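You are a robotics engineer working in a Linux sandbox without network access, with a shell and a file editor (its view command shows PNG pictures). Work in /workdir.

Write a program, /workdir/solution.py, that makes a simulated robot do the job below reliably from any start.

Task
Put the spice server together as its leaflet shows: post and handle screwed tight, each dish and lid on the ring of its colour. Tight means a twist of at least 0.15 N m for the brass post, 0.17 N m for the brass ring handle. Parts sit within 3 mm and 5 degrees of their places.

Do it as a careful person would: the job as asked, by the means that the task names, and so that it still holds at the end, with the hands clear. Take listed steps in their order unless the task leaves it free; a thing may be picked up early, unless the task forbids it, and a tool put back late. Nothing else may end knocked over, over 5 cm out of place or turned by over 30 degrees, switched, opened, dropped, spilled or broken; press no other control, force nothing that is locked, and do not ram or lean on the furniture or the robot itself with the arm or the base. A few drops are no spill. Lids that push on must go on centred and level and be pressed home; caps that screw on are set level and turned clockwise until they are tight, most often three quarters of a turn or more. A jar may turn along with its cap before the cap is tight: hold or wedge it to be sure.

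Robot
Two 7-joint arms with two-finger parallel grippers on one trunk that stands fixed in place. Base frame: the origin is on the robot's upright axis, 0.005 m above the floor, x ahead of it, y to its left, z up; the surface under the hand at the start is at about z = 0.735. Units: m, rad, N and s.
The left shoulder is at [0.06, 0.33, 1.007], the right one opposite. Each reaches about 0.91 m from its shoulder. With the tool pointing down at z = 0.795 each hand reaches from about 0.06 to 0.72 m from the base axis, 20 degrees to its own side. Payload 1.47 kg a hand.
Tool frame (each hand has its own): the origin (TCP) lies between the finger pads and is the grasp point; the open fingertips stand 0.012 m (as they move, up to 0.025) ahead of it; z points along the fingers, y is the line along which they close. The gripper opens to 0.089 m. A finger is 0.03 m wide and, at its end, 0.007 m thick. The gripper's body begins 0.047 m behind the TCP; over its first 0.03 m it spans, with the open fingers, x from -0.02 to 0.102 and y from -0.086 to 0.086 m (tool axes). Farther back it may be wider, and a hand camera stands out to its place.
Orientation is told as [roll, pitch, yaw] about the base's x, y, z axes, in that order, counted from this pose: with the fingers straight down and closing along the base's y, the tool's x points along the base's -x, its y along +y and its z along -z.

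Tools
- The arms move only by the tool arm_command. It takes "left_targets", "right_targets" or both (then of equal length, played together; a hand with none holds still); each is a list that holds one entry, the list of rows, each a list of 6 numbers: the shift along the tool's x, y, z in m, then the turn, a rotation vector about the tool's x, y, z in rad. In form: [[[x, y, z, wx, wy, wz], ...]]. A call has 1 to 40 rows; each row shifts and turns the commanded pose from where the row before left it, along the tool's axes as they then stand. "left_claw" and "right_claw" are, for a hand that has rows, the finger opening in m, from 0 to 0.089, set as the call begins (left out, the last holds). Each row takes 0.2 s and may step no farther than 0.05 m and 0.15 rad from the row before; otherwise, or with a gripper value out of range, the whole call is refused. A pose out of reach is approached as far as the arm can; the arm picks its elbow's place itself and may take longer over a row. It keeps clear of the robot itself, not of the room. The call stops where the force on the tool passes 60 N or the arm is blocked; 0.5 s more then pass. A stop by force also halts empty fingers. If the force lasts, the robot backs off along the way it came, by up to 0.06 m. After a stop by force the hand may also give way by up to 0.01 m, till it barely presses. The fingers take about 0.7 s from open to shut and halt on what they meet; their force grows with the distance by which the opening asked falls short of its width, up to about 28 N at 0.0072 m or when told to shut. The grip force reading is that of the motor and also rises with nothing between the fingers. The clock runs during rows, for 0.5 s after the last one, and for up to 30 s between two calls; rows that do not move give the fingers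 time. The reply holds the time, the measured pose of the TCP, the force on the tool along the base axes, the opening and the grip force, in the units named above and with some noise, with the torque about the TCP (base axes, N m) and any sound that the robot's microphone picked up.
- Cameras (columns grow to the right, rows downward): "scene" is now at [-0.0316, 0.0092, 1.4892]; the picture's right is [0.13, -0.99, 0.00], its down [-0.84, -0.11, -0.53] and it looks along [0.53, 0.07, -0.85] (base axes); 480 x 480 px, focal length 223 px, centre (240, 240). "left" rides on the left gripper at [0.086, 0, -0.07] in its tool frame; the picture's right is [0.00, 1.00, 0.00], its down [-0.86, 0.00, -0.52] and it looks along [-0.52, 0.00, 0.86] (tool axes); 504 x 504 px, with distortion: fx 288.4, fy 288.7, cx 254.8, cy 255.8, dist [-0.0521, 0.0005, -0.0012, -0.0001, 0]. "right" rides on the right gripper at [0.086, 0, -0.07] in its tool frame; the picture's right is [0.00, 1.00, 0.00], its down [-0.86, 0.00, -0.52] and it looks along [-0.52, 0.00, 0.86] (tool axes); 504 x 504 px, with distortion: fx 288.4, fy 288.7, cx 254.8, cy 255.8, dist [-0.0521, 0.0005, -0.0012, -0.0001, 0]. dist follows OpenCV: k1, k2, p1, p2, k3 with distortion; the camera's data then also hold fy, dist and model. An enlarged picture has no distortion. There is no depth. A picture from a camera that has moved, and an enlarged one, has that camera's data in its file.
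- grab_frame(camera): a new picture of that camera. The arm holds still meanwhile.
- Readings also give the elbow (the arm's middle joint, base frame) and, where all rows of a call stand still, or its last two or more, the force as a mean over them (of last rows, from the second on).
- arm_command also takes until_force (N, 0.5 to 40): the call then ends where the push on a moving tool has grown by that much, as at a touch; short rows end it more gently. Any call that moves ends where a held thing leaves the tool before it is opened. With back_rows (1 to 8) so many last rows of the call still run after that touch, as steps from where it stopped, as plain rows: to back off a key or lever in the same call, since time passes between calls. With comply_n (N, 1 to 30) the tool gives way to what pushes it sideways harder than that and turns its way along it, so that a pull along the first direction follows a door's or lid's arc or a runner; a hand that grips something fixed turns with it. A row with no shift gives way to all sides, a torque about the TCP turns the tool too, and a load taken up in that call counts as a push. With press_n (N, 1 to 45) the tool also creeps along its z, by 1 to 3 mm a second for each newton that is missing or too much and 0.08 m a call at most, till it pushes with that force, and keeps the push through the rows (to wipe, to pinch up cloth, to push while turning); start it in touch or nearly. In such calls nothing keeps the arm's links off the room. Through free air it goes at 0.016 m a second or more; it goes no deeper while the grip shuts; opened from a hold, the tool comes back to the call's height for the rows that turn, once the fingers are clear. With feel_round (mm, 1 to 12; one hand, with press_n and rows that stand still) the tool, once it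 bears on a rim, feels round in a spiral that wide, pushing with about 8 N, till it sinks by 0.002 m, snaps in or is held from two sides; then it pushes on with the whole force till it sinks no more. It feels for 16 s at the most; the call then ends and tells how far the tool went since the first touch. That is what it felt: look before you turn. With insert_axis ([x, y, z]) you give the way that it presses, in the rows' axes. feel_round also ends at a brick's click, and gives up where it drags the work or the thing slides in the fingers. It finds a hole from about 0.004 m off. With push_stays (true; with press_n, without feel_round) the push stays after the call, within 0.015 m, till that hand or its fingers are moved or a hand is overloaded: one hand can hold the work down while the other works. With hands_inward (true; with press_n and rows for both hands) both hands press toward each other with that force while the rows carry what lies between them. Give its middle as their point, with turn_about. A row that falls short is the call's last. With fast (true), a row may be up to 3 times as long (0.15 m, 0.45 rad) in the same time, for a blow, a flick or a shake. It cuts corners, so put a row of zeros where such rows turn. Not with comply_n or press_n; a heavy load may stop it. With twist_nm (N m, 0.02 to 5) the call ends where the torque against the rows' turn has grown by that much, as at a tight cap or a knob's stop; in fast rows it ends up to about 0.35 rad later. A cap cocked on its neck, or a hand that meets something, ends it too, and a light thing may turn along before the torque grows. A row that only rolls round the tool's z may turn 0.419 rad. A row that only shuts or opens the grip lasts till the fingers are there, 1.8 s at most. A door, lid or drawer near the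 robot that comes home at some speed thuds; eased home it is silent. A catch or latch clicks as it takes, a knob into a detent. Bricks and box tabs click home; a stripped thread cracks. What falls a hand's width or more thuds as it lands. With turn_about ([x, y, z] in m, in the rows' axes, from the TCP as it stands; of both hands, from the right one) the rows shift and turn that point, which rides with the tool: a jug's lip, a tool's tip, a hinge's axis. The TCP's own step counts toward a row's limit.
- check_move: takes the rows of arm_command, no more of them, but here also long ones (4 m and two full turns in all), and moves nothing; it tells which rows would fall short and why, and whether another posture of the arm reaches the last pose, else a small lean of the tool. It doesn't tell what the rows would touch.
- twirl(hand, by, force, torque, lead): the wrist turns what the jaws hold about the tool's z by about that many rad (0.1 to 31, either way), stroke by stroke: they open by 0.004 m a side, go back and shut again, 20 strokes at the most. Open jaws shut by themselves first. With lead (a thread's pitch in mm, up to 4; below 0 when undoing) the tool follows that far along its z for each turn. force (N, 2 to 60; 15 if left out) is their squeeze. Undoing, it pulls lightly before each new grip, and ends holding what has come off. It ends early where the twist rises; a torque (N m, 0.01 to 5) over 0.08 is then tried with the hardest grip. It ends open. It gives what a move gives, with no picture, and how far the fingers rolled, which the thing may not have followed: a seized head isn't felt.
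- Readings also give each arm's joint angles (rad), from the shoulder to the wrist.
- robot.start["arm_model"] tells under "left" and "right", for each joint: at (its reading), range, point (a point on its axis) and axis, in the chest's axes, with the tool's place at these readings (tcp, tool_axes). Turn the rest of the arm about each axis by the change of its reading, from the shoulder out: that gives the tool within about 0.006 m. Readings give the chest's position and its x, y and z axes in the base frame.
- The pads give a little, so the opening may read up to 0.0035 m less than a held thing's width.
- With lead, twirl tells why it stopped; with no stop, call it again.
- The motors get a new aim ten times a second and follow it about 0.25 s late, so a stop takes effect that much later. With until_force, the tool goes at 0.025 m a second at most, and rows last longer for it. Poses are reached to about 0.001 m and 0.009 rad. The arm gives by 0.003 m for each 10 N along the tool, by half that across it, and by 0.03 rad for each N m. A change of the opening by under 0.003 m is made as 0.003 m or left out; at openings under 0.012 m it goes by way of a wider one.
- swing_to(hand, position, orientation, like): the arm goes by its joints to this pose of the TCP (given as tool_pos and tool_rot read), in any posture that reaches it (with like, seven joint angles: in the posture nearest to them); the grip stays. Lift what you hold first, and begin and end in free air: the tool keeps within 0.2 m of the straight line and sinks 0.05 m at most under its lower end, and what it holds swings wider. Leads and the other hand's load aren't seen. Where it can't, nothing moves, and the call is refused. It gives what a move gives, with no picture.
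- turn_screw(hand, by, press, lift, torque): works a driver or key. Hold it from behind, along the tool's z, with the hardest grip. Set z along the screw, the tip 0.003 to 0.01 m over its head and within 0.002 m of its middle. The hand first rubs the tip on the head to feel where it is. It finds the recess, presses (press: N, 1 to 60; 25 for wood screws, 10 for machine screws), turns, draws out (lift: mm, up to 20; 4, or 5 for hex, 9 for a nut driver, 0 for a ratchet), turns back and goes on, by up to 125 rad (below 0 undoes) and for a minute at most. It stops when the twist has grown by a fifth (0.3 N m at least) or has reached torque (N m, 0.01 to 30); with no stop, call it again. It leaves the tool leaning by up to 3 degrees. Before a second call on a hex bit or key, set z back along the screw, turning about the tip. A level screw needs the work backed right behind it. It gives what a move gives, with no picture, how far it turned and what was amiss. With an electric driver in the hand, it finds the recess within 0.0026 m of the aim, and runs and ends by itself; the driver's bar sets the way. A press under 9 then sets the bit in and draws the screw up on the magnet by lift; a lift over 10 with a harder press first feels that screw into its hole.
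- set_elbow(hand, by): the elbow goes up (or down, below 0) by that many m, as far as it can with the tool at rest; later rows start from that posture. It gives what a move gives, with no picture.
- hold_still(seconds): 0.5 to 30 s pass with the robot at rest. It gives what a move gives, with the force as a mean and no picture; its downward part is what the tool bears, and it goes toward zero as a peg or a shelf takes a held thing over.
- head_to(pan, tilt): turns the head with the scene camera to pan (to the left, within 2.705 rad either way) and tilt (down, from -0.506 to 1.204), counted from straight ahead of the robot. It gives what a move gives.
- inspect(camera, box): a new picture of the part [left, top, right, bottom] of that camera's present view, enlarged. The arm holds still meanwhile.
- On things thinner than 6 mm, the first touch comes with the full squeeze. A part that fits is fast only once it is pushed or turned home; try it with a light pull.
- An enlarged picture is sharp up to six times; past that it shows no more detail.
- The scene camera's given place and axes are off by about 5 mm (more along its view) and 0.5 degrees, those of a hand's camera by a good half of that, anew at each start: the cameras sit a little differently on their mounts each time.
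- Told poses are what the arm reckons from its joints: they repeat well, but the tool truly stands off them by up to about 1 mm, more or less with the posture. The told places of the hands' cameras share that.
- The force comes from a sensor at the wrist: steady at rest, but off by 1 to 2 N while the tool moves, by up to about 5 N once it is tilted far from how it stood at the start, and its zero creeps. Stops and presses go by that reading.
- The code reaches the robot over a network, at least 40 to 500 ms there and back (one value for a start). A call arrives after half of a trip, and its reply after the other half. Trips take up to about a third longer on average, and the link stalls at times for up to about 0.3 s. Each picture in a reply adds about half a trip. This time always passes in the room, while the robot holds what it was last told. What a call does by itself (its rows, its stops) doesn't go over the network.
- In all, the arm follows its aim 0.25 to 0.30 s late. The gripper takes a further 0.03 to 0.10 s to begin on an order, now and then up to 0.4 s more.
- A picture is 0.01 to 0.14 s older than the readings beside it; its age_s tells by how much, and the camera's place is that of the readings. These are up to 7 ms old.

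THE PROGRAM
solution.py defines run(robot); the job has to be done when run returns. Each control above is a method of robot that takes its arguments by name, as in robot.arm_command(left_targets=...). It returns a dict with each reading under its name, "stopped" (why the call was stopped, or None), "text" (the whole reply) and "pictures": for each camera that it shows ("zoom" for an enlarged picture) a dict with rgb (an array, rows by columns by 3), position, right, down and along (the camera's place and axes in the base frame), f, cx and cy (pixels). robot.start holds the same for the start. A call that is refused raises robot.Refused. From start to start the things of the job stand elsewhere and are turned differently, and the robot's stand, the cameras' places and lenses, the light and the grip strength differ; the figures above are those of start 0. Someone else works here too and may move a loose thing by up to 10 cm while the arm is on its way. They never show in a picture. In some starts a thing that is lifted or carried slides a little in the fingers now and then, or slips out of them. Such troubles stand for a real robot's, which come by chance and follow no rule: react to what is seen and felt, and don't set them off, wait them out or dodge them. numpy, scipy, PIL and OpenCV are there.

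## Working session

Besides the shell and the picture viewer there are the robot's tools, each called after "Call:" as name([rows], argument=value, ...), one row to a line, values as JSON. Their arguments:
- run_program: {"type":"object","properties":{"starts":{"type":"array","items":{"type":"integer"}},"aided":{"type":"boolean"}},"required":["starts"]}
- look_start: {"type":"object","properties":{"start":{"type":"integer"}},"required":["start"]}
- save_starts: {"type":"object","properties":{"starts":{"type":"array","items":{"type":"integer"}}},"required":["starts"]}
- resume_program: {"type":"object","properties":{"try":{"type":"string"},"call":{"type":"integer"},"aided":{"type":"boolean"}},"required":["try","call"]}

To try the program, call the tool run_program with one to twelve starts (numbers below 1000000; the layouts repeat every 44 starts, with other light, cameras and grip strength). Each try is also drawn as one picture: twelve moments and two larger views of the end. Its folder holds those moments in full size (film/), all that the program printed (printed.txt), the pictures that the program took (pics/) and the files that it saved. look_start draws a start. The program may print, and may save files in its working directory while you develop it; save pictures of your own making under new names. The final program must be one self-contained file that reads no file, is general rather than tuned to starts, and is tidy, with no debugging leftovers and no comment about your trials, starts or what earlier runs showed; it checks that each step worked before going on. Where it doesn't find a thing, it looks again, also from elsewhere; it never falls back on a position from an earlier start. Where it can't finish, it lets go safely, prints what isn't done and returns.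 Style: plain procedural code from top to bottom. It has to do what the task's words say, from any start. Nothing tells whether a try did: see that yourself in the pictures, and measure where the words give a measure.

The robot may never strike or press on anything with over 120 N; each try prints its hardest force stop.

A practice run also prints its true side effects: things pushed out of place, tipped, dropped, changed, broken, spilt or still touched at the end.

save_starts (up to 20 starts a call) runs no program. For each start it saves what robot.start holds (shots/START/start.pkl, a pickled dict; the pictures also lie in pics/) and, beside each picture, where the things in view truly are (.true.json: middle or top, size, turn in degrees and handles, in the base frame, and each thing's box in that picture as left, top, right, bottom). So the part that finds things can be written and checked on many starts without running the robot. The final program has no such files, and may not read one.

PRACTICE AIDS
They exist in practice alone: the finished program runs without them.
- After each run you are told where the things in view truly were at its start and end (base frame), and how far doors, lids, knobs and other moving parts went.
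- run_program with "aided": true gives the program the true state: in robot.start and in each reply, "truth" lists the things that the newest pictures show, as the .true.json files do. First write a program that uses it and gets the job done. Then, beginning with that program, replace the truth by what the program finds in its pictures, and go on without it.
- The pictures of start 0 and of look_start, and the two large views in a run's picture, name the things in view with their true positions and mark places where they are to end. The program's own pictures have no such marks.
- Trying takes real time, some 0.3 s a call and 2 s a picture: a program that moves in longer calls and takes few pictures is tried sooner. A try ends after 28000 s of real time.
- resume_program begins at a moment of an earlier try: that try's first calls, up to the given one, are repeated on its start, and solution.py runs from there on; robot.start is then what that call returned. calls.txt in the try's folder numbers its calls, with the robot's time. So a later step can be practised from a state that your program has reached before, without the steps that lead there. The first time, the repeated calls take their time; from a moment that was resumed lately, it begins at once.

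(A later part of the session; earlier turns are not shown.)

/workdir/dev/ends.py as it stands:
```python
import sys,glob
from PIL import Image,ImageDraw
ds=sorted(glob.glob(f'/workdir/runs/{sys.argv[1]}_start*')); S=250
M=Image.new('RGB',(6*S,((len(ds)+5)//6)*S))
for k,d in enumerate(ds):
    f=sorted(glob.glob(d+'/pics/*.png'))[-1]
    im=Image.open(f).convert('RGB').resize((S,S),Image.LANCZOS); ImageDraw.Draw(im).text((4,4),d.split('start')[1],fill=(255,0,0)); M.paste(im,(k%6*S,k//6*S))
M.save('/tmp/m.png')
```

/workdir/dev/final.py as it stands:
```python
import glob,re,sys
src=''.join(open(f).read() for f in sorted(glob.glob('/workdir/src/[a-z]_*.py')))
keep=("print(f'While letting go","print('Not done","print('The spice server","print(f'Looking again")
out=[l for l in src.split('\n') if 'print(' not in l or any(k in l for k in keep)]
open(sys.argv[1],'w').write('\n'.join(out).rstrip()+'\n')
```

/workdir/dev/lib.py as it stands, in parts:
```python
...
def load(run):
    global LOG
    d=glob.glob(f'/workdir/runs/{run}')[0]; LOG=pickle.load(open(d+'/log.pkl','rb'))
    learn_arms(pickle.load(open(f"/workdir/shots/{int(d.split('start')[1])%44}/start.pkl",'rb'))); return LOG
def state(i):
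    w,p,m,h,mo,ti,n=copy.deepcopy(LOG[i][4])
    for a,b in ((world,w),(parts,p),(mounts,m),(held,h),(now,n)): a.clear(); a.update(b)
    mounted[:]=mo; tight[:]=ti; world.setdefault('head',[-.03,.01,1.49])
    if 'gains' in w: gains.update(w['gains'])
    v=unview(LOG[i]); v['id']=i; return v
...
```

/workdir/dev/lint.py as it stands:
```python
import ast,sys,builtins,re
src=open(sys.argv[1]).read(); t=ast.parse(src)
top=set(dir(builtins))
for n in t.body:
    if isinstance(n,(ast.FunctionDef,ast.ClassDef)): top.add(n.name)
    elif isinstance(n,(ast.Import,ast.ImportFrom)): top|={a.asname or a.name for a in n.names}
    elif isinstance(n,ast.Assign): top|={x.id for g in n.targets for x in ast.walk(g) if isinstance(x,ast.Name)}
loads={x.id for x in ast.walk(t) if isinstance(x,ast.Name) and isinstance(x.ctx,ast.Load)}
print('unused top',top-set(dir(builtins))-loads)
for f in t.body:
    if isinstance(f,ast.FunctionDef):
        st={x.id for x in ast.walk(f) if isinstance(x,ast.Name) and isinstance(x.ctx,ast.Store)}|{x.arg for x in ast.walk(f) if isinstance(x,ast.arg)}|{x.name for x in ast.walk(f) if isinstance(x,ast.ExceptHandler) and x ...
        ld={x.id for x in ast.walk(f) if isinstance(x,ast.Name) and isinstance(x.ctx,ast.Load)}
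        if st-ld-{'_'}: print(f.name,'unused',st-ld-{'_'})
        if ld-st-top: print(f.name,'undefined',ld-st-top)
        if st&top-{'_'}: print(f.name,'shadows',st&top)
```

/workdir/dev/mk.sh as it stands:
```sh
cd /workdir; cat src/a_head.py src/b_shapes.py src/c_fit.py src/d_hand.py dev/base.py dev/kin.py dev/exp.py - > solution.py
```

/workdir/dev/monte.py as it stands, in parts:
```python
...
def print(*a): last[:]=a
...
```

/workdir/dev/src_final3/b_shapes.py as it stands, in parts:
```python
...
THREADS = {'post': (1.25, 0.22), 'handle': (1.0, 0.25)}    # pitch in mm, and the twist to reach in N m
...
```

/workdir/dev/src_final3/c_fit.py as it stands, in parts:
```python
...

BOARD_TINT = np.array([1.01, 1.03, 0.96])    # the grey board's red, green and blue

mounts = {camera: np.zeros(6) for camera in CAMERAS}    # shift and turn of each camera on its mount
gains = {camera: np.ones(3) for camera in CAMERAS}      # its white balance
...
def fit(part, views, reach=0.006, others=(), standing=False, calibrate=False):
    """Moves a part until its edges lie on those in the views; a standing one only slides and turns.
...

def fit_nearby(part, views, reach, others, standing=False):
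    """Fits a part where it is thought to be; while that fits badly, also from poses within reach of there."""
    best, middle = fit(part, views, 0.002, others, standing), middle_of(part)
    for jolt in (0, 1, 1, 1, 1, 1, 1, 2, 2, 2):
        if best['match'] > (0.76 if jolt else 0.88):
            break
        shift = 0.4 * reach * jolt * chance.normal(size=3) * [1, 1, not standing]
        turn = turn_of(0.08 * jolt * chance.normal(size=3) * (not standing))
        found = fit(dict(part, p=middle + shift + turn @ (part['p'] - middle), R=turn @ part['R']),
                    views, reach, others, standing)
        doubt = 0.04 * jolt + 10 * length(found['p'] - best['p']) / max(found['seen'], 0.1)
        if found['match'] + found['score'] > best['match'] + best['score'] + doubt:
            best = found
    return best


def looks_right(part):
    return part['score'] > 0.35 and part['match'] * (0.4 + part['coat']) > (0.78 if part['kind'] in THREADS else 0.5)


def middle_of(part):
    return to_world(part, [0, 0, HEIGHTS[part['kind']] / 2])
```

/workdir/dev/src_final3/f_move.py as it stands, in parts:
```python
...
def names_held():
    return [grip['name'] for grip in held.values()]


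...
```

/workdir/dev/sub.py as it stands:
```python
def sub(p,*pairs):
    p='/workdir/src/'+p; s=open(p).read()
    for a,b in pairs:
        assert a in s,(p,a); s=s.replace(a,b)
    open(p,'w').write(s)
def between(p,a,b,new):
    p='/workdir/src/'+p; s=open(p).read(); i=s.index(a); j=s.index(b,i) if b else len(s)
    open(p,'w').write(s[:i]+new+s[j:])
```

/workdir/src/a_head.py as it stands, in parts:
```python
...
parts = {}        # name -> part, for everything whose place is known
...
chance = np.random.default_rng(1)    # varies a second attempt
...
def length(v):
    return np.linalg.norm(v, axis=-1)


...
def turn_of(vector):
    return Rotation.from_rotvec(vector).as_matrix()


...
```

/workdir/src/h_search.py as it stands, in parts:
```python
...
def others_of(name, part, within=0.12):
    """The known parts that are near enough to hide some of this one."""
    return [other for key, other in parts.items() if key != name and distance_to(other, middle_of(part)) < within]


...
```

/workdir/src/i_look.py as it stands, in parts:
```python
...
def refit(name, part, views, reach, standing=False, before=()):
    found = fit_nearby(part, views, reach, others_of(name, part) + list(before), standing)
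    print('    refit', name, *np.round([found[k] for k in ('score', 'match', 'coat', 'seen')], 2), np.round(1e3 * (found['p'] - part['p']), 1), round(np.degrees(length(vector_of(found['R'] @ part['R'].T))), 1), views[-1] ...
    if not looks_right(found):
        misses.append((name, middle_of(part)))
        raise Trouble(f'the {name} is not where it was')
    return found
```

```bash
cd /workdir && grep -n "def raised" -A14 src/*.py | cut -c1-150; grep -n "def others_of" -A6 src/*.py | cut -c1-150; cat dev/sub.py
```

```text
src/j_plan.py:132:def raised(part, direction, most):
src/j_plan.py-133-    """A part, moved along a direction until it no longer seems sunk into the board or the table."""
src/j_plan.py-134-    points = outside_of(part)
src/j_plan.py-135-    floor = world['level'] - BOARD_THICKNESS * (np.max(on_board(points), 0) > -0.004)
src/j_plan.py-136-    return dict(part, p=part['p'] + np.clip((floor - points[:, 2]).max(), 0, most) * direction / direction[2])
src/j_plan.py-137-
src/j_plan.py-138-
src/j_plan.py-139-def plan_transfer(name, goals, variety, most_cost=np.inf):
src/j_plan.py-140-    """The hand, grip and hover posture, if any, that take a part to one of the goals most easily, and the cost."""
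src/j_plan.py-141-    best, least = None, most_cost
src/j_plan.py-142-    parts[name] = raised(parts[name], UP, 0.002)
src/j_plan.py-143-    for play, (height, width, sides, price), hand in product((0.014, 0.005), WAISTS[parts[name]['kind']], HANDS):
src/j_plan.py-144-        price += 2 * (play < 0.01) + variety * chance.random()
src/j_plan.py-145-        if price >= least or (sides is ALONG and goals[0][1] == 0):
src/j_plan.py-146-            continue
src/h_search.py:14:def others_of(name, part, within=0.12):
src/h_search.py-15-    """The known parts that are near enough to hide some of this one."""
src/h_search.py-16-    return [other for key, other in parts.items() if key != name and distance_to(other, middle_of(part)) < within]
src/h_search.py-17-
src/h_search.py-18-
src/h_search.py-19-def by_eye(views):
src/h_search.py-20-    """The views, grouped by where they were taken from."""
def sub(p,*pairs):
    p='/workdir/src/'+p; s=open(p).read()
    for a,b in pairs:
        assert a in s,(p,a); s=s.replace(a,b)
    open(p,'w').write(s)
def between(p,a,b,new):
    p='/workdir/src/'+p; s=open(p).read(); i=s.index(a); j=s.index(b,i) if b else len(s)
    open(p,'w').write(s[:i]+new+s[j:])
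```

```bash
cd /workdir && python3 - <<'EOF'
exec(open('dev/sub.py').read())
between('c_fit.py','def fit_nearby(','def looks_right(','''def jolted(part, shift, turn):
    """A part shifted, and turned about its middle, at random by about so much."""
    middle, shift, turn = middle_of(part), shift * chance.normal(size=3), turn_of(turn * chance.normal(size=3))
    return dict(part, p=middle + shift + turn @ (part['p'] - middle), R=turn @ part['R'])


def fit_nearby(part, views, reach, others, standing=False):
    """Fits a part where it is thought to be; while that fits badly, also from poses within reach of there."""
    best = fit(part, views, 0.002, others, standing)
    for jolt in (0, 1, 1, 1, 1, 1, 1, 2, 2, 2):
        if best['match'] > (FAIR_MATCH if jolt else GOOD_MATCH):
            break
        pose = jolted(part, 0.4 * reach * jolt * np.array([1, 1, not standing]), 0.08 * jolt * (not standing))
        found = fit(pose, views, reach, others, standing)
        doubt = 0.04 * jolt + 10 * length(found['p'] - best['p']) / max(found['seen'], 0.1)
        if found['match'] + found['score'] > best['match'] + best['score'] + doubt:
            best = found
    return best


def jog_fit(part, views, others):
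    """Jogs a fit off the false edges that shine and shadow give to brass; it stays as it is if no good one turns up."""
    best = part
    for _ in range(40):
        if best['match'] > GOOD_MATCH:
            return best
        best = max(best, fit(jolted(best, 0.0015, 0.05), views, 0.001, others), key=lambda one: one['match'])
    return part


''')
sub('c_fit.py',("""BOARD_TINT = np.array([1.01, 1.03, 0.96])    # the grey board's red, green and blue
""","""BOARD_TINT = np.array([1.01, 1.03, 0.96])    # the grey board's red, green and blue
FAIR_MATCH, GOOD_MATCH = 0.76, 0.88          # shares of a fitted part's edges that lie on the picture's
"""))
sub('i_look.py',("""    found = fit_nearby(part, views, reach, others_of(name, part) + list(before), standing)
""","""    others = others_of(name, part) + list(before)
    found = fit_nearby(part, views, reach, others, standing)
    if name in THREADS and name not in mounted + names_held():
        found = jog_fit(found, views, others)
"""))
EOF
cat > dev/t8.py <<'EOF'
exec(open('/workdir/dev/lib.py').read())
for run,name,ids in (('051_start5046','handle',(82,83,93)),('050_start4870','handle',(97,107)),('051_start4943','post',(41,)),('051_start4987','post',(59,))):
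  load(run)
  for i in ids:
    v=state(i); part=parts[name]; o=others_of(name,part)
    out=[]; t0=time.time()
    for _ in range(6):
        a=fit_nearby(part,[v],0.008,o); b=jog_fit(a,[v],o); out.append('%.2f>%.2f(%.1f)'%(a['match'],b['match'],1e3*length(middle_of(a)-middle_of(b))))
    print(run,i,*out,round((time.time()-t0)/6,1))
EOF
python3 dev/t8.py; grep -n "def names_held" -A3 src/*.py
```

```text
051_start5046 82 0.63>0.97(1.5) 0.63>0.96(1.5) 0.63>0.98(1.5) 0.63>0.63(0.0) 0.70>0.96(1.2) 0.63>0.63(0.0) 2.4
051_start5046 83 0.76>0.90(2.2) 0.76>0.90(2.2) 0.76>0.91(2.2) 0.76>0.91(2.2) 0.76>0.91(2.2) 0.76>0.91(2.1) 0.6
051_start5046 93 0.60>0.97(6.4) 0.60>0.97(6.4) 0.60>0.97(6.4) 0.60>0.97(6.4) 0.71>0.97(1.2) 0.60>0.96(6.3) 1.3
050_start4870 97 0.81>0.99(2.4) 0.81>0.99(2.4) 0.81>0.99(2.4) 0.81>0.98(2.4) 0.81>0.99(2.4) 0.81>0.99(2.4) 0.3
050_start4870 107 0.73>0.98(0.8) 0.96>0.96(0.0) 0.96>0.96(0.0) 0.73>0.96(0.8) 0.73>0.97(0.8) 0.96>0.96(0.0) 0.8
051_start4943 41 0.85>0.85(0.0) 0.85>0.85(0.0) 0.85>0.85(0.0) 0.85>0.85(0.0) 0.85>0.85(0.0) 0.85>0.85(0.0) 2.4
051_start4987 59 0.08>0.08(0.0) 0.08>0.08(0.0) 0.08>0.08(0.0) 0.08>0.08(0.0) 0.08>0.08(0.0) 0.08>0.08(0.0) 2.9
src/f_move.py:10:def names_held():
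src/f_move.py-11-    return [grip['name'] for grip in held.values()]
src/f_move.py-12-
src/f_move.py-13-
```

```bash
cd /workdir && python3 dev/final.py solution.py; python3 dev/lint.py solution.py; awk 'length>120' solution.py; python3 -c "import ast;ast.parse(open('solution.py').read())" && cp solution.py dev/final_v4.py && cp -r src dev/src_final4 && diff dev/final_v3.py solution.py; grep -n "print(" solution.py; df -h /workdir | tail -1
```

```text
unused top {'run'}
24,28c24,28
< now = {}      # the robot's latest readings
< world = {}    # what has been measured of the place: size of the set, heights, board, leaflet
< parts = {}    # name -> part, for everything whose place is known
< mounted = []  # names of the parts that sit in their places on the stand
< tight = []    # names of the parts that are screwed tight
---
> now = {}          # the robot's latest readings
> world = {}        # what has been measured of the place: size of the set, heights, board, leaflet
> parts = {}        # name -> part, for everything whose place is known
> mounted = []      # names of the parts that sit in their places on the stand
> tight = []        # names of the parts that are screwed tight
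29a30,31
> just_seen = []    # names of untouched parts that a close-up has shown since the last survey
> misses = []       # name and place, for each time that a close-up did not show the part that was expected
249a252
> FAIR_MATCH, GOOD_MATCH = 0.76, 0.88          # shares of a fitted part's edges that lie on the picture's
441a445,450
> def jolted(part, shift, turn):
>     """A part shifted, and turned about its middle, at random by about so much."""
>     middle, shift, turn = middle_of(part), shift * chance.normal(size=3), turn_of(turn * chance.normal(size=3))
>     return dict(part, p=middle + shift + turn @ (part['p'] - middle), R=turn @ part['R'])
> 
> 
444c453
<     best, middle = fit(part, views, 0.002, others, standing), middle_of(part)
---
>     best = fit(part, views, 0.002, others, standing)
446c455
<         if best['match'] > (0.76 if jolt else 0.88):
---
>         if best['match'] > (FAIR_MATCH if jolt else GOOD_MATCH):
448,451c457,458
<         shift = 0.4 * reach * jolt * chance.normal(size=3) * [1, 1, not standing]
<         turn = turn_of(0.08 * jolt * chance.normal(size=3) * (not standing))
<         found = fit(dict(part, p=middle + shift + turn @ (part['p'] - middle), R=turn @ part['R']),
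<                     views, reach, others, standing)
---
>         pose = jolted(part, 0.4 * reach * jolt * np.array([1, 1, not standing]), 0.08 * jolt * (not standing))
>         found = fit(pose, views, reach, others, standing)
457a465,474
> def jog_fit(part, views, others):
>     """Jogs a fit off the false edges that shine and shadow give to brass; it stays as it is if no good one turns up."""
>     best = part
>     for _ in range(40):
>         if best['match'] > GOOD_MATCH:
>             return best
>         best = max(best, fit(jolted(best, 0.0015, 0.05), views, 0.001, others), key=lambda one: one['match'])
>     return part
> 
> 
1117c1134
<     """Fits a part again in enlarged pictures, which join the views."""
---
>     """Fits a part again in enlarged pictures, which join the views. It ranks lower where it has been missed."""
1125c1142,1144
<     return dict(found, sure=sureness(found, near) * could_rest(found))
---
>     sure = sureness(found, near) * could_rest(found)
>     missed = sum(key == name and length(place - middle_of(found)) < 0.02 for key, place in misses)
>     return dict(found, sure=sure, rank=sure * 0.8 ** missed * (sure > 0.6 * SURE))
1130c1149
<     best = dict(sure=0.0)
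---
>     best = dict(rank=0.0)
1138,1139c1157,1158
<                 best = max(best, look_closer(robot, name, found, views), key=lambda part: part['sure'])
<         if best['sure'] > SURE:
---
>                 best = max(best, look_closer(robot, name, found, views), key=lambda part: part['rank'])
>         if best['rank'] > SURE:
1158c1177
<         if found['sure'] > 0.6 * SURE:
---
>         if found['rank'] > 0:
1278c1297,1298
<     names = [name for name in ORDER if name not in fixed + names_held()]
---
>     names = [name for name in ORDER if name not in fixed + names_held() + just_seen]
>     just_seen.clear()
1312c1332,1335
<     found = fit_nearby(part, views, reach, others_of(name, part) + list(before), standing)
---
>     others = others_of(name, part) + list(before)
>     found = fit_nearby(part, views, reach, others, standing)
>     if name in THREADS and name not in mounted + names_held():
>         found = jog_fit(found, views, others)
1313a1337
>         misses.append((name, middle_of(part)))
1519a1544
>             just_seen.append(name)
1927:            print(f'While letting go: {why}.')
1928:    print('Not done:', ', '.join(undone()) or 'the last check')
1945:                print('The spice server is put together.')
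1952:            print(f'Looking again: {why}.')
/dev/vda        252G   25G   57G  30% /
```

Call:
run_program(starts=[5310,5295,5305,5283,5287,5294,5298,5317,5323,5282,5296,5309])

```text
start 5310: the program ran to its end; ended at 1399 s after 715 calls; force stops 0; side effects: none; picture: runs/052_start5310/film.png
truly, at the start (base frame, m): round cedar stand middle [0.535, 0.112, 0.771], turned 7.0 degrees; blue salt dish middle [0.501, 0.409, 0.757], turned -47.0 degrees; small blue cone lid middle [0.598, -0.122, 0.771], turned 160.0 degrees; green cumin dish middle [0.68, 0.394, 0.757], turned -169.0 degrees; small green cone lid middle [0.359, 0.11, 0.781], turned -106.0 degrees; yellow paprika dish middle [0.519, 0.309, 0.77], turned 97.0 degrees; small yellow cone lid middle [0.382, -0.099, 0.774], turned -148.0 degrees; brass post middle [0.333, 0.221, 0.765], turned 160.0 degrees; brass ring handle middle [0.486, -0.124, 0.75], turned -41.0 degrees; grey wooden board middle [0.484, 0.149, 0.748], turned -95.0 degrees; crank knob middle [0.581, -0.351, 0.757], turned -95.0 degrees; mill drawer middle [0.575, -0.446, 0.759], turned -95.0 degrees; red napkin middle [0.723, -0.188, 0.766], its own corners [[0.778, -0.1, 0.743], [0.703, -0.156, 0.742], [0.7, -0.299, 0.742], [0.78, -0.152, 0.742]], 17% lying open; hopper cover middle [0.686, -0.355, 0.751], turned -95.0 degrees
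truly, at the end (base frame, m): round cedar stand middle [0.533, 0.112, 0.771], turned 6.0 degrees; blue salt dish middle [0.476, 0.138, 0.79], turned -137.0 degrees; small blue cone lid middle [0.477, 0.138, 0.826], turned -169.0 degrees; green cumin dish middle [0.54, 0.049, 0.79], turned 175.0 degrees; small green cone lid middle [0.539, 0.049, 0.826], turned -125.0 degrees; yellow paprika dish middle [0.584, 0.149, 0.79], turned 110.0 degrees; small yellow cone lid middle [0.584, 0.149, 0.826], turned -116.0 degrees; brass post middle [0.533, 0.112, 0.83], turned -10.0 degrees; brass ring handle middle [0.533, 0.112, 0.899], turned -170.0 degrees; grey wooden board middle [0.484, 0.149, 0.748], turned -95.0 degrees
Looking again: a swing ended early: stopped (left hand): the held thing left the tool; the commanded pose is now the measured one.
Looking again: a move ended early: stopped in row 8 (left hand): the held thing left the tool; the commanded pose is now the measured one.
Looking again: the green lid is not where it was.
The spice server is put together.

start 5295: the program ran to its end; ended at 1116 s after 691 calls; force stops 0; side effects: none; picture: runs/052_start5295/film.png
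truly, at the start (base frame, m): round cedar stand middle [0.535, 0.127, 0.768], turned 93.0 degrees; blue salt dish middle [0.464, 0.328, 0.767], turned -77.0 degrees; small blue cone lid middle [0.706, -0.02, 0.778], turned 79.0 degrees; green cumin dish middle [0.534, 0.431, 0.754], turned 145.0 degrees; small green cone lid middle [0.375, 0.088, 0.778], turned -150.0 degrees; yellow paprika dish middle [0.617, 0.447, 0.754], turned 21.0 degrees; small yellow cone lid middle [0.607, -0.05, 0.778], turned -97.0 degrees; brass post middle [0.34, 0.256, 0.761], turned -93.0 degrees; brass ring handle middle [0.484, -0.116, 0.746], turned -118.0 degrees; grey wooden board middle [0.501, 0.153, 0.745], turned -77.0 degrees
truly, at the end (base frame, m): round cedar stand middle [0.535, 0.127, 0.768], turned 90.0 degrees; blue salt dish middle [0.502, 0.071, 0.788], turned -152.0 degrees; small blue cone lid middle [0.502, 0.071, 0.825], turned 94.0 degrees; green cumin dish middle [0.599, 0.127, 0.788], turned -5.0 degrees; small green cone lid middle [0.599, 0.126, 0.825], turned -150.0 degrees; yellow paprika dish middle [0.502, 0.183, 0.788], turned -25.0 degrees; small yellow cone lid middle [0.502, 0.182, 0.825], turned 96.0 degrees; brass post middle [0.535, 0.127, 0.829], turned -98.0 degrees; brass ring handle middle [0.535, 0.127, 0.9], turned -171.0 degrees; grey wooden board middle [0.501, 0.154, 0.745], turned -77.0 degrees
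Looking again: the yellow lid is not where it was.
The spice server is put together.

start 5305: the program ran to its end; ended at 1093 s after 678 calls; force stops 0; side effects: none; picture: runs/052_start5305/film.png
truly, at the start (base frame, m): round cedar stand middle [0.581, 0.074, 0.777], turned -103.0 degrees; blue salt dish middle [0.584, 0.257, 0.776], turned -103.0 degrees; small blue cone lid middle [0.663, -0.108, 0.786], turned 84.0 degrees; green cumin dish middle [0.697, 0.286, 0.776], turned 64.0 degrees; small green cone lid middle [0.533, -0.152, 0.786], turned -20.0 degrees; yellow paprika dish middle [0.474, 0.365, 0.764], turned -167.0 degrees; small yellow cone lid middle [0.418, -0.05, 0.786], turned 147.0 degrees; brass post middle [0.47, 0.146, 0.773], turned -5.0 degrees; brass ring handle middle [0.364, -0.137, 0.756], turned -103.0 degrees; grey wooden board middle [0.539, 0.084, 0.755], turned -103.0 degrees; crank knob middle [0.57, -0.423, 0.764], turned -101.0 degrees
truly, at the end (base frame, m): round cedar stand middle [0.58, 0.075, 0.777], turned -110.0 degrees; blue salt dish middle [0.626, 0.113, 0.795], turned -58.0 degrees; small blue cone lid middle [0.627, 0.113, 0.829], turned -20.0 degrees; green cumin dish middle [0.523, 0.096, 0.795], turned 34.0 degrees; small green cone lid middle [0.523, 0.096, 0.829], turned -3.0 degrees; yellow paprika dish middle [0.59, 0.016, 0.795], turned 103.0 degrees; small yellow cone lid middle [0.59, 0.015, 0.829], turned -152.0 degrees; brass post middle [0.58, 0.075, 0.833], turned 55.0 degrees; brass ring handle middle [0.58, 0.075, 0.899], turned -144.0 degrees
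The spice server is put together.

start 5283: the program ran to its end; ended at 1372 s after 767 calls; force stops 0; side effects: none; picture: runs/052_start5283/film.png
truly, at the start (base frame, m): round cedar stand middle [0.7, 0.056, 0.769], turned -98.0 degrees; blue salt dish middle [0.539, 0.05, 0.768], turned -10.0 degrees; small blue cone lid middle [0.769, -0.144, 0.778], turned -172.0 degrees; green cumin dish middle [0.709, 0.306, 0.768], turned -76.0 degrees; small green cone lid middle [0.646, -0.11, 0.778], turned -3.0 degrees; yellow paprika dish middle [0.554, 0.276, 0.768], turned 108.0 degrees; small yellow cone lid middle [0.485, -0.129, 0.778], turned 142.0 degrees; brass post middle [0.637, 0.207, 0.765], turned 129.0 degrees; brass ring handle middle [0.501, 0.158, 0.761], turned -78.0 degrees; grey wooden board middle [0.653, 0.063, 0.747], turned -98.0 degrees; crank knob middle [0.724, -0.431, 0.758], turned -98.0 degrees; mill drawer middle [0.713, -0.525, 0.758], turned -98.0 degrees
truly, at the end (base frame, m): round cedar stand middle [0.694, 0.058, 0.769], turned -104.0 degrees; blue salt dish middle [0.735, 0.101, 0.787], turned 170.0 degrees; small blue cone lid middle [0.735, 0.101, 0.821], turned 123.0 degrees; green cumin dish middle [0.636, 0.071, 0.787], turned -121.0 degrees; small green cone lid middle [0.635, 0.071, 0.821], turned 13.0 degrees; yellow paprika dish middle [0.711, 0.001, 0.787], turned 94.0 degrees; small yellow cone lid middle [0.711, 0.002, 0.821], turned -10.0 degrees; brass post middle [0.694, 0.058, 0.824], turned 145.0 degrees; brass ring handle middle [0.694, 0.058, 0.89], turned 157.0 degrees
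The spice server is put together.

start 5287: the program ran to its end; ended at 1212 s after 703 calls; force stops 0; side effects: none; picture: runs/052_start5287/film.png
truly, at the start (base frame, m): round cedar stand middle [0.606, 0.078, 0.777], turned 41.0 degrees; blue salt dish middle [0.518, 0.332, 0.776], turned -63.0 degrees; small blue cone lid middle [0.712, -0.145, 0.787], turned 16.0 degrees; green cumin dish middle [0.695, 0.284, 0.771], turned -78.0 degrees; small green cone lid middle [0.556, -0.171, 0.787], turned 14.0 degrees; yellow paprika dish middle [0.384, 0.266, 0.776], turned -20.0 degrees; small yellow cone lid middle [0.449, -0.076, 0.787], turned -155.0 degrees; brass post middle [0.459, -0.151, 0.773], turned -94.0 degrees; brass ring handle middle [0.367, 0.16, 0.766], turned -53.0 degrees; grey wooden board middle [0.544, 0.084, 0.754], turned -78.0 degrees
truly, at the end (base frame, m): round cedar stand middle [0.605, 0.077, 0.777], turned 39.0 degrees; blue salt dish middle [0.543, 0.067, 0.796], turned -92.0 degrees; small blue cone lid middle [0.542, 0.067, 0.833], turned 46.0 degrees; green cumin dish middle [0.645, 0.028, 0.796], turned -13.0 degrees; small green cone lid middle [0.646, 0.027, 0.833], turned 59.0 degrees; yellow paprika dish middle [0.627, 0.137, 0.796], turned 9.0 degrees; small yellow cone lid middle [0.626, 0.136, 0.833], turned 92.0 degrees; brass post middle [0.605, 0.077, 0.837], turned -16.0 degrees; brass ring handle middle [0.605, 0.077, 0.906], turned -4.0 degrees
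Looking again: a move ended early: stopped in row 6 (left hand): the held thing left the tool; the commanded pose is now the measured one.
The spice server is put together.

start 5294: the program ran to its end; ended at 1782 s after 813 calls; force stops 0; side effects: none; picture: runs/052_start5294/film.png
truly, at the start (base frame, m): round cedar stand middle [0.584, 0.093, 0.779], turned 16.0 degrees; blue salt dish middle [0.464, 0.301, 0.778], turned -78.0 degrees; small blue cone lid middle [0.633, -0.124, 0.789], turned -116.0 degrees; green cumin dish middle [0.584, 0.259, 0.778], turned -141.0 degrees; small green cone lid middle [0.515, -0.13, 0.789], turned -83.0 degrees; yellow paprika dish middle [0.341, 0.249, 0.778], turned -170.0 degrees; small yellow cone lid middle [0.406, -0.041, 0.789], turned -39.0 degrees; brass post middle [0.611, 0.362, 0.762], turned 71.0 degrees; brass ring handle middle [0.396, 0.167, 0.77], turned -140.0 degrees; grey wooden board middle [0.487, 0.063, 0.755], turned -83.0 degrees; spice server leaflet middle [0.852, 0.129, 0.882], turned -89.0 degrees
truly, at the end (base frame, m): round cedar stand middle [0.52, 0.042, 0.779], turned 16.0 degrees; blue salt dish middle [0.457, 0.057, 0.798], turned -139.0 degrees; small blue cone lid middle [0.457, 0.058, 0.836], turned -114.0 degrees; green cumin dish middle [0.538, -0.021, 0.798], turned -167.0 degrees; small green cone lid middle [0.538, -0.021, 0.836], turned -69.0 degrees; yellow paprika dish middle [0.565, 0.088, 0.798], turned -154.0 degrees; small yellow cone lid middle [0.565, 0.087, 0.836], turned 51.0 degrees; brass post middle [0.52, 0.042, 0.839], turned -79.0 degrees; brass ring handle middle [0.52, 0.042, 0.91], turned 95.0 degrees
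Looking again: a move ended early: stopped in row 7 (left hand): the held thing left the tool; the commanded pose is now the measured one.
Looking again: the post is not to be seen.
Looking again: a swing ended early: stopped (left hand): the held thing left the tool; the commanded pose is now the measured one.
Looking again: the stand is not where it was.
The spice server is put together.

start 5298: the program ran to its end; ended at 1207 s after 707 calls; force stops 0; side effects: none; picture: runs/052_start5298/film.png
truly, at the start (base frame, m): round cedar stand middle [0.71, 0.152, 0.759], turned -173.0 degrees; blue salt dish middle [0.618, 0.34, 0.758], turned -15.0 degrees; small blue cone lid middle [0.704, -0.147, 0.763], turned -150.0 degrees; green cumin dish middle [0.504, 0.23, 0.758], turned 33.0 degrees; small green cone lid middle [0.514, -0.05, 0.769], turned -16.0 degrees; yellow paprika dish middle [0.522, 0.35, 0.758], turned 44.0 degrees; small yellow cone lid middle [0.798, -0.047, 0.763], turned 6.0 degrees; brass post middle [0.641, -0.045, 0.756], turned 86.0 degrees; brass ring handle middle [0.486, 0.021, 0.75], turned 73.0 degrees; grey wooden board middle [0.625, 0.128, 0.736], turned -96.0 degrees
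truly, at the end (base frame, m): round cedar stand middle [0.709, 0.154, 0.759], turned -176.0 degrees; blue salt dish middle [0.766, 0.126, 0.778], turned 30.0 degrees; small blue cone lid middle [0.766, 0.125, 0.815], turned -21.0 degrees; green cumin dish middle [0.705, 0.217, 0.778], turned 93.0 degrees; small green cone lid middle [0.704, 0.216, 0.815], turned 2.0 degrees; yellow paprika dish middle [0.656, 0.118, 0.778], turned -51.0 degrees; small yellow cone lid middle [0.656, 0.118, 0.815], turned 94.0 degrees; brass post middle [0.709, 0.154, 0.819], turned 78.0 degrees; brass ring handle middle [0.709, 0.154, 0.889], turned -108.0 degrees
Looking again: the yellow dish is not where it was.
The spice server is put together.

start 5317: the program ran to its end; ended at 1351 s after 672 calls; force stops 0; side effects: none; picture: runs/052_start5317/film.png
truly, at the start (base frame, m): round cedar stand middle [0.659, 0.116, 0.759], turned -163.0 degrees; blue salt dish middle [0.704, 0.424, 0.758], turned -18.0 degrees; small blue cone lid middle [0.811, -0.075, 0.756], turned 73.0 degrees; green cumin dish middle [0.522, 0.235, 0.758], turned 100.0 degrees; small green cone lid middle [0.658, -0.071, 0.769], turned 43.0 degrees; yellow paprika dish middle [0.45, 0.354, 0.758], turned 47.0 degrees; small yellow cone lid middle [0.568, -0.122, 0.763], turned -49.0 degrees; brass post middle [0.447, 0.261, 0.755], turned -88.0 degrees; brass ring handle middle [0.518, 0.02, 0.751], turned 110.0 degrees; grey wooden board middle [0.589, 0.152, 0.736], turned -76.0 degrees
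truly, at the end (base frame, m): round cedar stand middle [0.66, 0.118, 0.759], turned -168.0 degrees; blue salt dish middle [0.719, 0.098, 0.778], turned -63.0 degrees; small blue cone lid middle [0.718, 0.099, 0.813], turned 163.0 degrees; green cumin dish middle [0.647, 0.179, 0.778], turned 90.0 degrees; small green cone lid middle [0.647, 0.179, 0.813], turned 43.0 degrees; yellow paprika dish middle [0.613, 0.076, 0.778], turned 5.0 degrees; small yellow cone lid middle [0.614, 0.077, 0.813], turned 20.0 degrees; brass post middle [0.66, 0.118, 0.817], turned -40.0 degrees; brass ring handle middle [0.66, 0.118, 0.885], turned 115.0 degrees
The spice server is put together.

start 5323: the program ran to its end; ended at 1129 s after 714 calls; force stops 0; side effects: none; picture: runs/052_start5323/film.png
truly, at the start (base frame, m): round cedar stand middle [0.675, 0.126, 0.77], turned -85.0 degrees; blue salt dish middle [0.755, 0.429, 0.764], turned 119.0 degrees; small blue cone lid middle [0.769, -0.03, 0.78], turned -37.0 degrees; green cumin dish middle [0.763, 0.302, 0.769], turned 44.0 degrees; small green cone lid middle [0.676, -0.128, 0.78], turned -50.0 degrees; yellow paprika dish middle [0.622, 0.308, 0.769], turned 161.0 degrees; small yellow cone lid middle [0.55, -0.062, 0.78], turned -86.0 degrees; brass post middle [0.533, 0.131, 0.766], turned 1.0 degrees; brass ring handle middle [0.643, -0.013, 0.761], turned 91.0 degrees; grey wooden board middle [0.63, 0.122, 0.747], turned -85.0 degrees
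truly, at the end (base frame, m): round cedar stand middle [0.675, 0.126, 0.77], turned -85.0 degrees; blue salt dish middle [0.702, 0.184, 0.789], turned -68.0 degrees; small blue cone lid middle [0.702, 0.185, 0.827], turned -111.0 degrees; green cumin dish middle [0.61, 0.12, 0.789], turned 29.0 degrees; small green cone lid middle [0.611, 0.121, 0.827], turned -29.0 degrees; yellow paprika dish middle [0.712, 0.072, 0.789], turned 83.0 degrees; small yellow cone lid middle [0.712, 0.072, 0.827], turned 65.0 degrees; brass post middle [0.675, 0.126, 0.831], turned -58.0 degrees; brass ring handle middle [0.675, 0.126, 0.901], turned -78.0 degrees
Looking again: there is no clear way for the arm.
Looking again: the green lid is not where it was.
The spice server is put together.

start 5282: the program ran to its end; ended at 1056 s after 649 calls; force stops 0; side effects: none; picture: runs/052_start5282/film.png
truly, at the start (base frame, m): round cedar stand middle [0.519, 0.092, 0.762], turned -80.0 degrees; blue salt dish middle [0.446, 0.286, 0.761], turned -80.0 degrees; small blue cone lid middle [0.645, -0.098, 0.772], turned -44.0 degrees; green cumin dish middle [0.591, 0.262, 0.761], turned -31.0 degrees; small green cone lid middle [0.348, 0.149, 0.772], turned 78.0 degrees; yellow paprika dish middle [0.576, 0.355, 0.761], turned 150.0 degrees; small yellow cone lid middle [0.443, -0.164, 0.772], turned 78.0 degrees; brass post middle [0.357, 0.273, 0.758], turned 54.0 degrees; brass ring handle middle [0.368, -0.048, 0.753], turned -60.0 degrees; grey wooden board middle [0.476, 0.084, 0.739], turned -80.0 degrees; spice server leaflet middle [0.786, 0.208, 0.866], turned -81.0 degrees
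truly, at the end (base frame, m): round cedar stand middle [0.518, 0.091, 0.762], turned -85.0 degrees; blue salt dish middle [0.544, 0.148, 0.781], turned -65.0 degrees; small blue cone lid middle [0.544, 0.148, 0.817], turned -74.0 degrees; green cumin dish middle [0.454, 0.084, 0.781], turned -141.0 degrees; small green cone lid middle [0.454, 0.084, 0.817], turned 79.0 degrees; yellow paprika dish middle [0.554, 0.04, 0.781], turned -12.0 degrees; small yellow cone lid middle [0.554, 0.04, 0.817], turned 67.0 degrees; brass post middle [0.518, 0.091, 0.821], turned -161.0 degrees; brass ring handle middle [0.518, 0.091, 0.89], turned 119.0 degrees
Looking again: a swing ended early: stopped (left hand): the held thing left the tool; the commanded pose is now the measured one.
The spice server is put together.

start 5296: the program ran to its end; ended at 1348 s after 713 calls; force stops 0; side effects: none; picture: runs/052_start5296/film.png
truly, at the start (base frame, m): round cedar stand middle [0.604, 0.139, 0.761], turned 88.0 degrees; blue salt dish middle [0.467, 0.355, 0.76], turned -170.0 degrees; small blue cone lid middle [0.655, -0.043, 0.772], turned -95.0 degrees; green cumin dish middle [0.626, 0.303, 0.76], turned 81.0 degrees; small green cone lid middle [0.547, -0.065, 0.772], turned -74.0 degrees; yellow paprika dish middle [0.458, 0.24, 0.76], turned -97.0 degrees; small yellow cone lid middle [0.741, -0.097, 0.766], turned -92.0 degrees; brass post middle [0.455, -0.02, 0.757], turned 149.0 degrees; brass ring handle middle [0.739, 0.078, 0.746], turned -77.0 degrees; grey wooden board middle [0.574, 0.143, 0.737], turned -95.0 degrees; spice server leaflet middle [0.898, 0.16, 0.864], turned -97.0 degrees
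truly, at the end (base frame, m): round cedar stand middle [0.607, 0.138, 0.761], turned 87.0 degrees; blue salt dish middle [0.57, 0.081, 0.781], turned 95.0 degrees; small blue cone lid middle [0.569, 0.08, 0.82], turned -96.0 degrees; green cumin dish middle [0.675, 0.134, 0.781], turned 96.0 degrees; small green cone lid middle [0.675, 0.134, 0.82], turned -56.0 degrees; yellow paprika dish middle [0.576, 0.198, 0.781], turned -96.0 degrees; small yellow cone lid middle [0.576, 0.197, 0.82], turned -46.0 degrees; brass post middle [0.607, 0.138, 0.824], turned 136.0 degrees; brass ring handle middle [0.607, 0.138, 0.899], turned -47.0 degrees
Looking again: the handle can't be set down from this grip.
Looking again: the handle can't be set down from this grip.
The spice server is put together.

start 5309: the program ran to its end; ended at 1360 s after 713 calls; force stops 0; side effects: none; picture: runs/052_start5309/film.png
truly, at the start (base frame, m): round cedar stand middle [0.46, 0.174, 0.762], turned -174.0 degrees; blue salt dish middle [0.304, 0.332, 0.761], turned 33.0 degrees; small blue cone lid middle [0.551, -0.064, 0.76], turned -122.0 degrees; green cumin dish middle [0.532, 0.366, 0.761], turned -113.0 degrees; small green cone lid middle [0.444, -0.039, 0.772], turned 72.0 degrees; yellow paprika dish middle [0.571, 0.465, 0.748], turned -87.0 degrees; small yellow cone lid middle [0.311, -0.033, 0.772], turned 145.0 degrees; brass post middle [0.303, 0.447, 0.745], turned 96.0 degrees; brass ring handle middle [0.253, 0.097, 0.743], turned 9.0 degrees; grey wooden board middle [0.414, 0.192, 0.738], turned -85.0 degrees; spice server leaflet middle [0.782, 0.264, 0.865], turned -79.0 degrees; crank knob middle [0.584, -0.283, 0.748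], turned -86.0 degrees; green tea glass middle [0.722, 0.558, 0.777], turned -85.0 degrees; red napkin middle [0.698, -0.1, 0.757], its own corners [[0.739, -0.004, 0.733], [0.674, -0.072, 0.732], [0.693, -0.213, 0.732], [0.749, -0.056, 0.732]], 17% lying open
truly, at the end (base frame, m): round cedar stand middle [0.46, 0.175, 0.762], turned -175.0 degrees; blue salt dish middle [0.519, 0.148, 0.782], turned 3.0 degrees; small blue cone lid middle [0.519, 0.148, 0.819], turned 163.0 degrees; green cumin dish middle [0.454, 0.241, 0.782], turned -53.0 degrees; small green cone lid middle [0.454, 0.24, 0.819], turned 101.0 degrees; yellow paprika dish middle [0.406, 0.138, 0.782], turned -12.0 degrees; small yellow cone lid middle [0.407, 0.137, 0.819], turned 175.0 degrees; brass post middle [0.46, 0.175, 0.823], turned -77.0 degrees; brass ring handle middle [0.46, 0.175, 0.895], turned -59.0 degrees; grey wooden board middle [0.414, 0.192, 0.738], turned -85.0 degrees
Looking again: the green dish is not where it was.
The spice server is put together.
```

```bash
cd /workdir && cmp solution.py dev/final_v4.py && echo same && python3 dev/ends.py 052 && cat runs/052_start5294/printed.txt && cat dev/pics.py dev/groups.py | head -40
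```

```text
same
Looking again: a move ended early: stopped in row 7 (left hand): the held thing left the tool; the commanded pose is now the measured one.
Looking again: the post is not to be seen.
Looking again: a swing ended early: stopped (left hand): the held thing left the tool; the commanded pose is now the measured one.
Looking again: the stand is not where it was.
The spice server is put together.
import sys,glob
from PIL import Image,ImageDraw
fs=sorted(glob.glob(f'/workdir/runs/{sys.argv[1]}/pics/*.png'))[3:]; C,S=int(sys.argv[2]),int(sys.argv[3]); ids=list(map(int,sys.argv[4:]))
M=Image.new('RGB',(C*S,((len(ids)+C-1)//C)*S))
    im=Image.open(fs[i]).convert('RGB').resize((S,S),Image.LANCZOS); ImageDraw.Draw(im).text((4,4),str(i),fill=(255,0,0)); M.paste(im,(k%C*S,k//C*S))
M.save('/tmp/m.png')
import sys
L=[l.split() for l in open(f'/workdir/runs/{sys.argv[1]}/calls.txt')]
ins=[(k,l) for k,l in enumerate(L) if l[-1]=='inspect']
groups=[]
for n,(k,l) in enumerate(ins):
    if groups and k==groups[-1][3]+1: groups[-1][2]+=1; groups[-1][3]=k
    else: groups.append([n,float(l[1]),1,k])
print(' '.join(f"{g[0]}@{g[1]:.0f}x{g[2]}" for g in groups if float(sys.argv[2])<g[1]<float(sys.argv[3])))
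```

View /tmp/m.png

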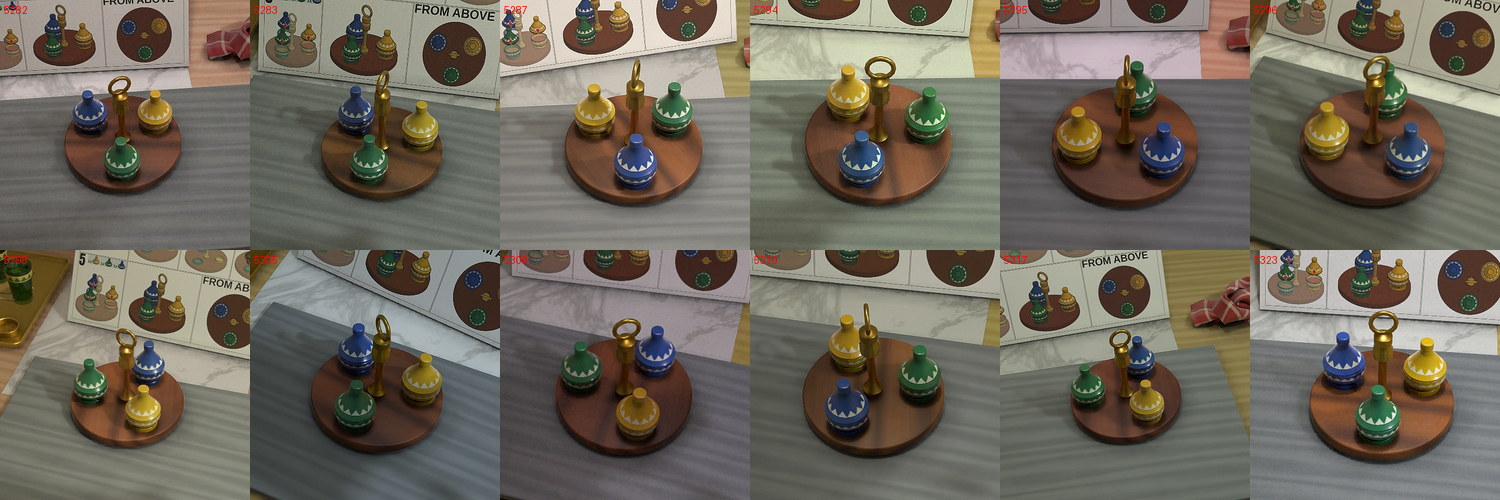

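```bash
cd /workdir && python3 dev/groups.py 052_start5294 0 1800; ls runs/052_start5294/film; python3 -c "
from PIL import Image
im=Image.open('runs/052_start5294/film.png'); print(im.size); im.thumbnail((1400,1400)); im.save('/tmp/f.png')"
```

```text
0@15x3 3@22x1 4@28x1 5@32x1 6@38x1 7@46x1 8@53x1 9@57x1 10@63x1 11@70x36 47@157x1 48@161x1 49@167x1 50@171x1 51@204x3 54@226x1 55@232x1 56@250x21 77@393x1 78@396x1 79@403x1 80@407x1 81@444x27 108@623x1 109@627x1 110@633x1 111@637x1 112@678x1 113@683x1 114@694x1 115@707x9 124@728x1 125@732x1 126@740x1 127@744x1 128@778x1 129@783x1 130@794x1 131@800x3 134@813x6 140@829x3 143@835x3 146@843x3 149@861x1 150@933x3 153@952x1 154@1017x3 157@1021x9 166@1042x1 167@1047x1 168@1060x1 169@1068x3 172@1075x3 175@1083x3 178@1098x1 179@1226x3 182@1246x1 183@1324x3 186@1328x9 195@1350x1 196@1355x1 197@1367x1 198@1375x3 201@1382x3 204@1389x3 207@1404x9 216@1423x1 217@1428x1 218@1440x1 219@1446x3 222@1453x3 225@1461x3 228@1475x9 237@1496x1 238@1501x1 239@1513x1 240@1516x3 243@1524x3 246@1528x3 249@1536x3 252@1552x9 261@1571x1 262@1576x1 263@1588x1 264@1596x3 267@1603x3 270@1612x3 273@1627x9 282@1645x1 283@1651x1 284@1662x1 285@1666x3 288@1674x3 291@1684x3 294@1700x9 303@1720x1 304@1725x1 305@1736x1 306@1744x3 309@1753x3 312@1763x3 315@1778x9
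00_0s.png
01_38s.png
02_63s.png
03_98s.png
04_233s.png
05_391s.png
06_557s.png
07_788s.png
08_1091s.png
09_1421s.png
10_1576s.png
11_1782s.png
(1280, 1000)
```

View /tmp/f.png

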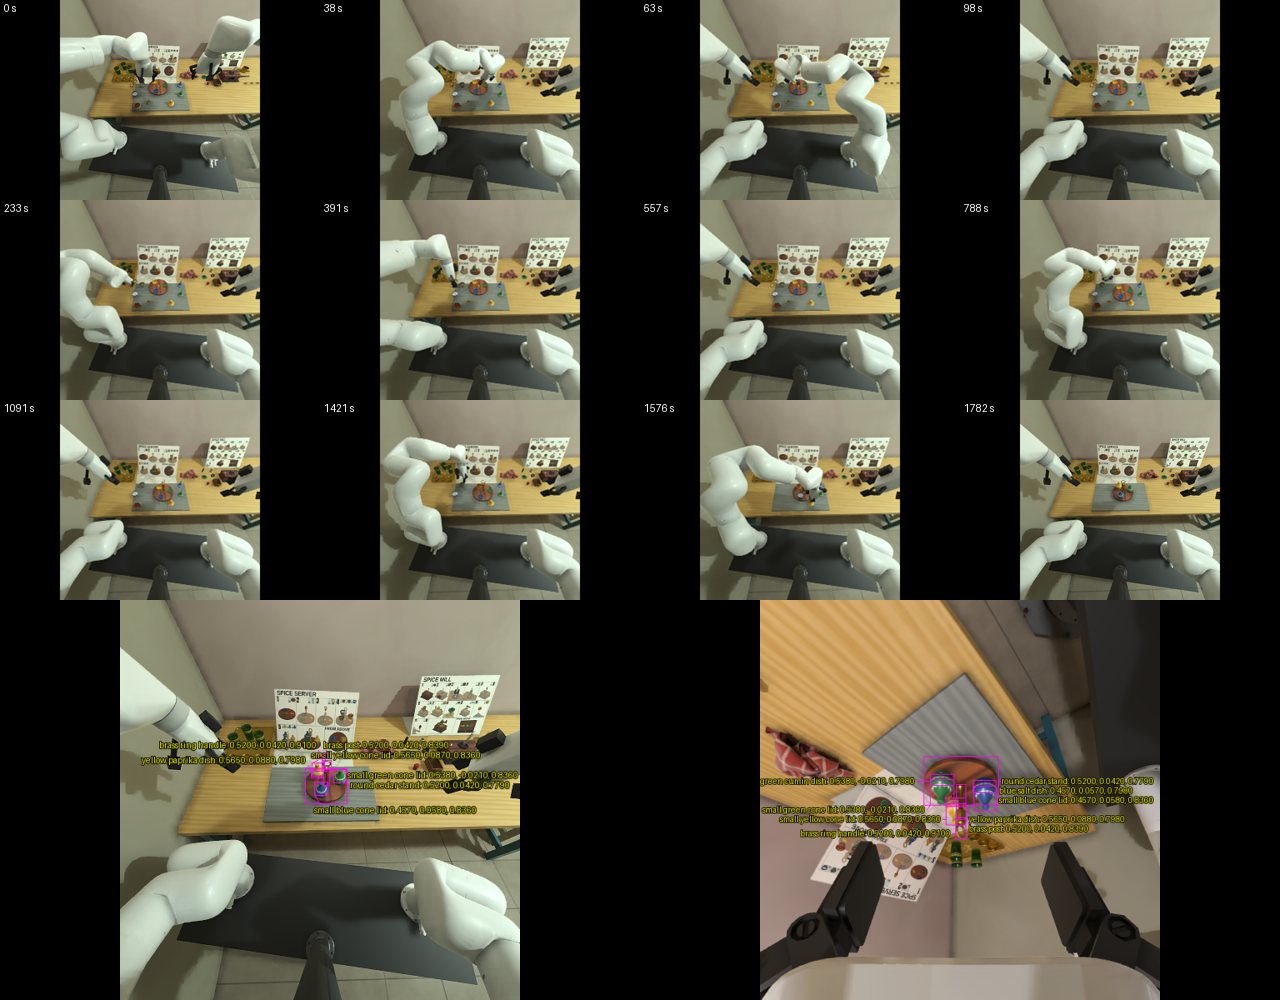

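```bash
cd /workdir && python3 dev/pics.py 052_start5294 6 240 54 55 112 113 114 115 116 124 125 126 127 128 129 130 131 132 133 134; sed -n '/^ *[0-9]* *22[0-9]\./,/^ *[0-9]* *25[0-9]\./p' runs/052_start5294/calls.txt | head -30; awk '$2>690 && $2<815' runs/052_start5294/calls.txt | grep -v "inspect\|head_to" | tr '\n' ';' | cut -c1-1500
```

```text
88 220.3 s arm_command
89 224.9 s swing_to
90 226.1 s hold_still
91 226.4 s inspect
92 227.6 s arm_command
93 230.0 s arm_command
94 231.3 s hold_still
95 231.5 s inspect
96 232.7 s arm_command
97 233.9 s arm_command
98 237.6 s arm_command
99 238.8 s arm_command
100 240.8 s arm_command
101 242.1 s hold_still
102 246.8 s swing_to
103 248.4 s arm_command
104 249.6 s hold_still
105 249.9 s inspect
106 250.4 s inspect
195 692.4 s arm_command;196 693.7 s hold_still;198 696.9 s swing_to;199 699.4 s swing_to;200 700.7 s hold_still;201 703.6 s swing_to;202 705.2 s arm_command;203 706.5 s hold_still;213 726.9 s swing_to;214 728.2 s hold_still;216 730.9 s swing_to;217 732.2 s hold_still;219 735.3 s swing_to;220 738.3 s swing_to;221 739.6 s hold_still;223 742.0 s swing_to;224 743.2 s hold_still;226 745.9 s swing_to;227 773.5 s arm_command;228 776.2 s swing_to;229 777.4 s hold_still;231 778.9 s arm_command;232 781.1 s arm_command;233 782.4 s hold_still;235 783.9 s arm_command;236 785.1 s arm_command;237 788.5 s arm_command;238 789.9 s arm_command;239 792.3 s arm_command;240 793.6 s hold_still;242 798.5 s swing_to;243 799.8 s hold_still;247 807.8 s hold_still;248 811.6 s swing_to;249 812.9 s hold_still;
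```

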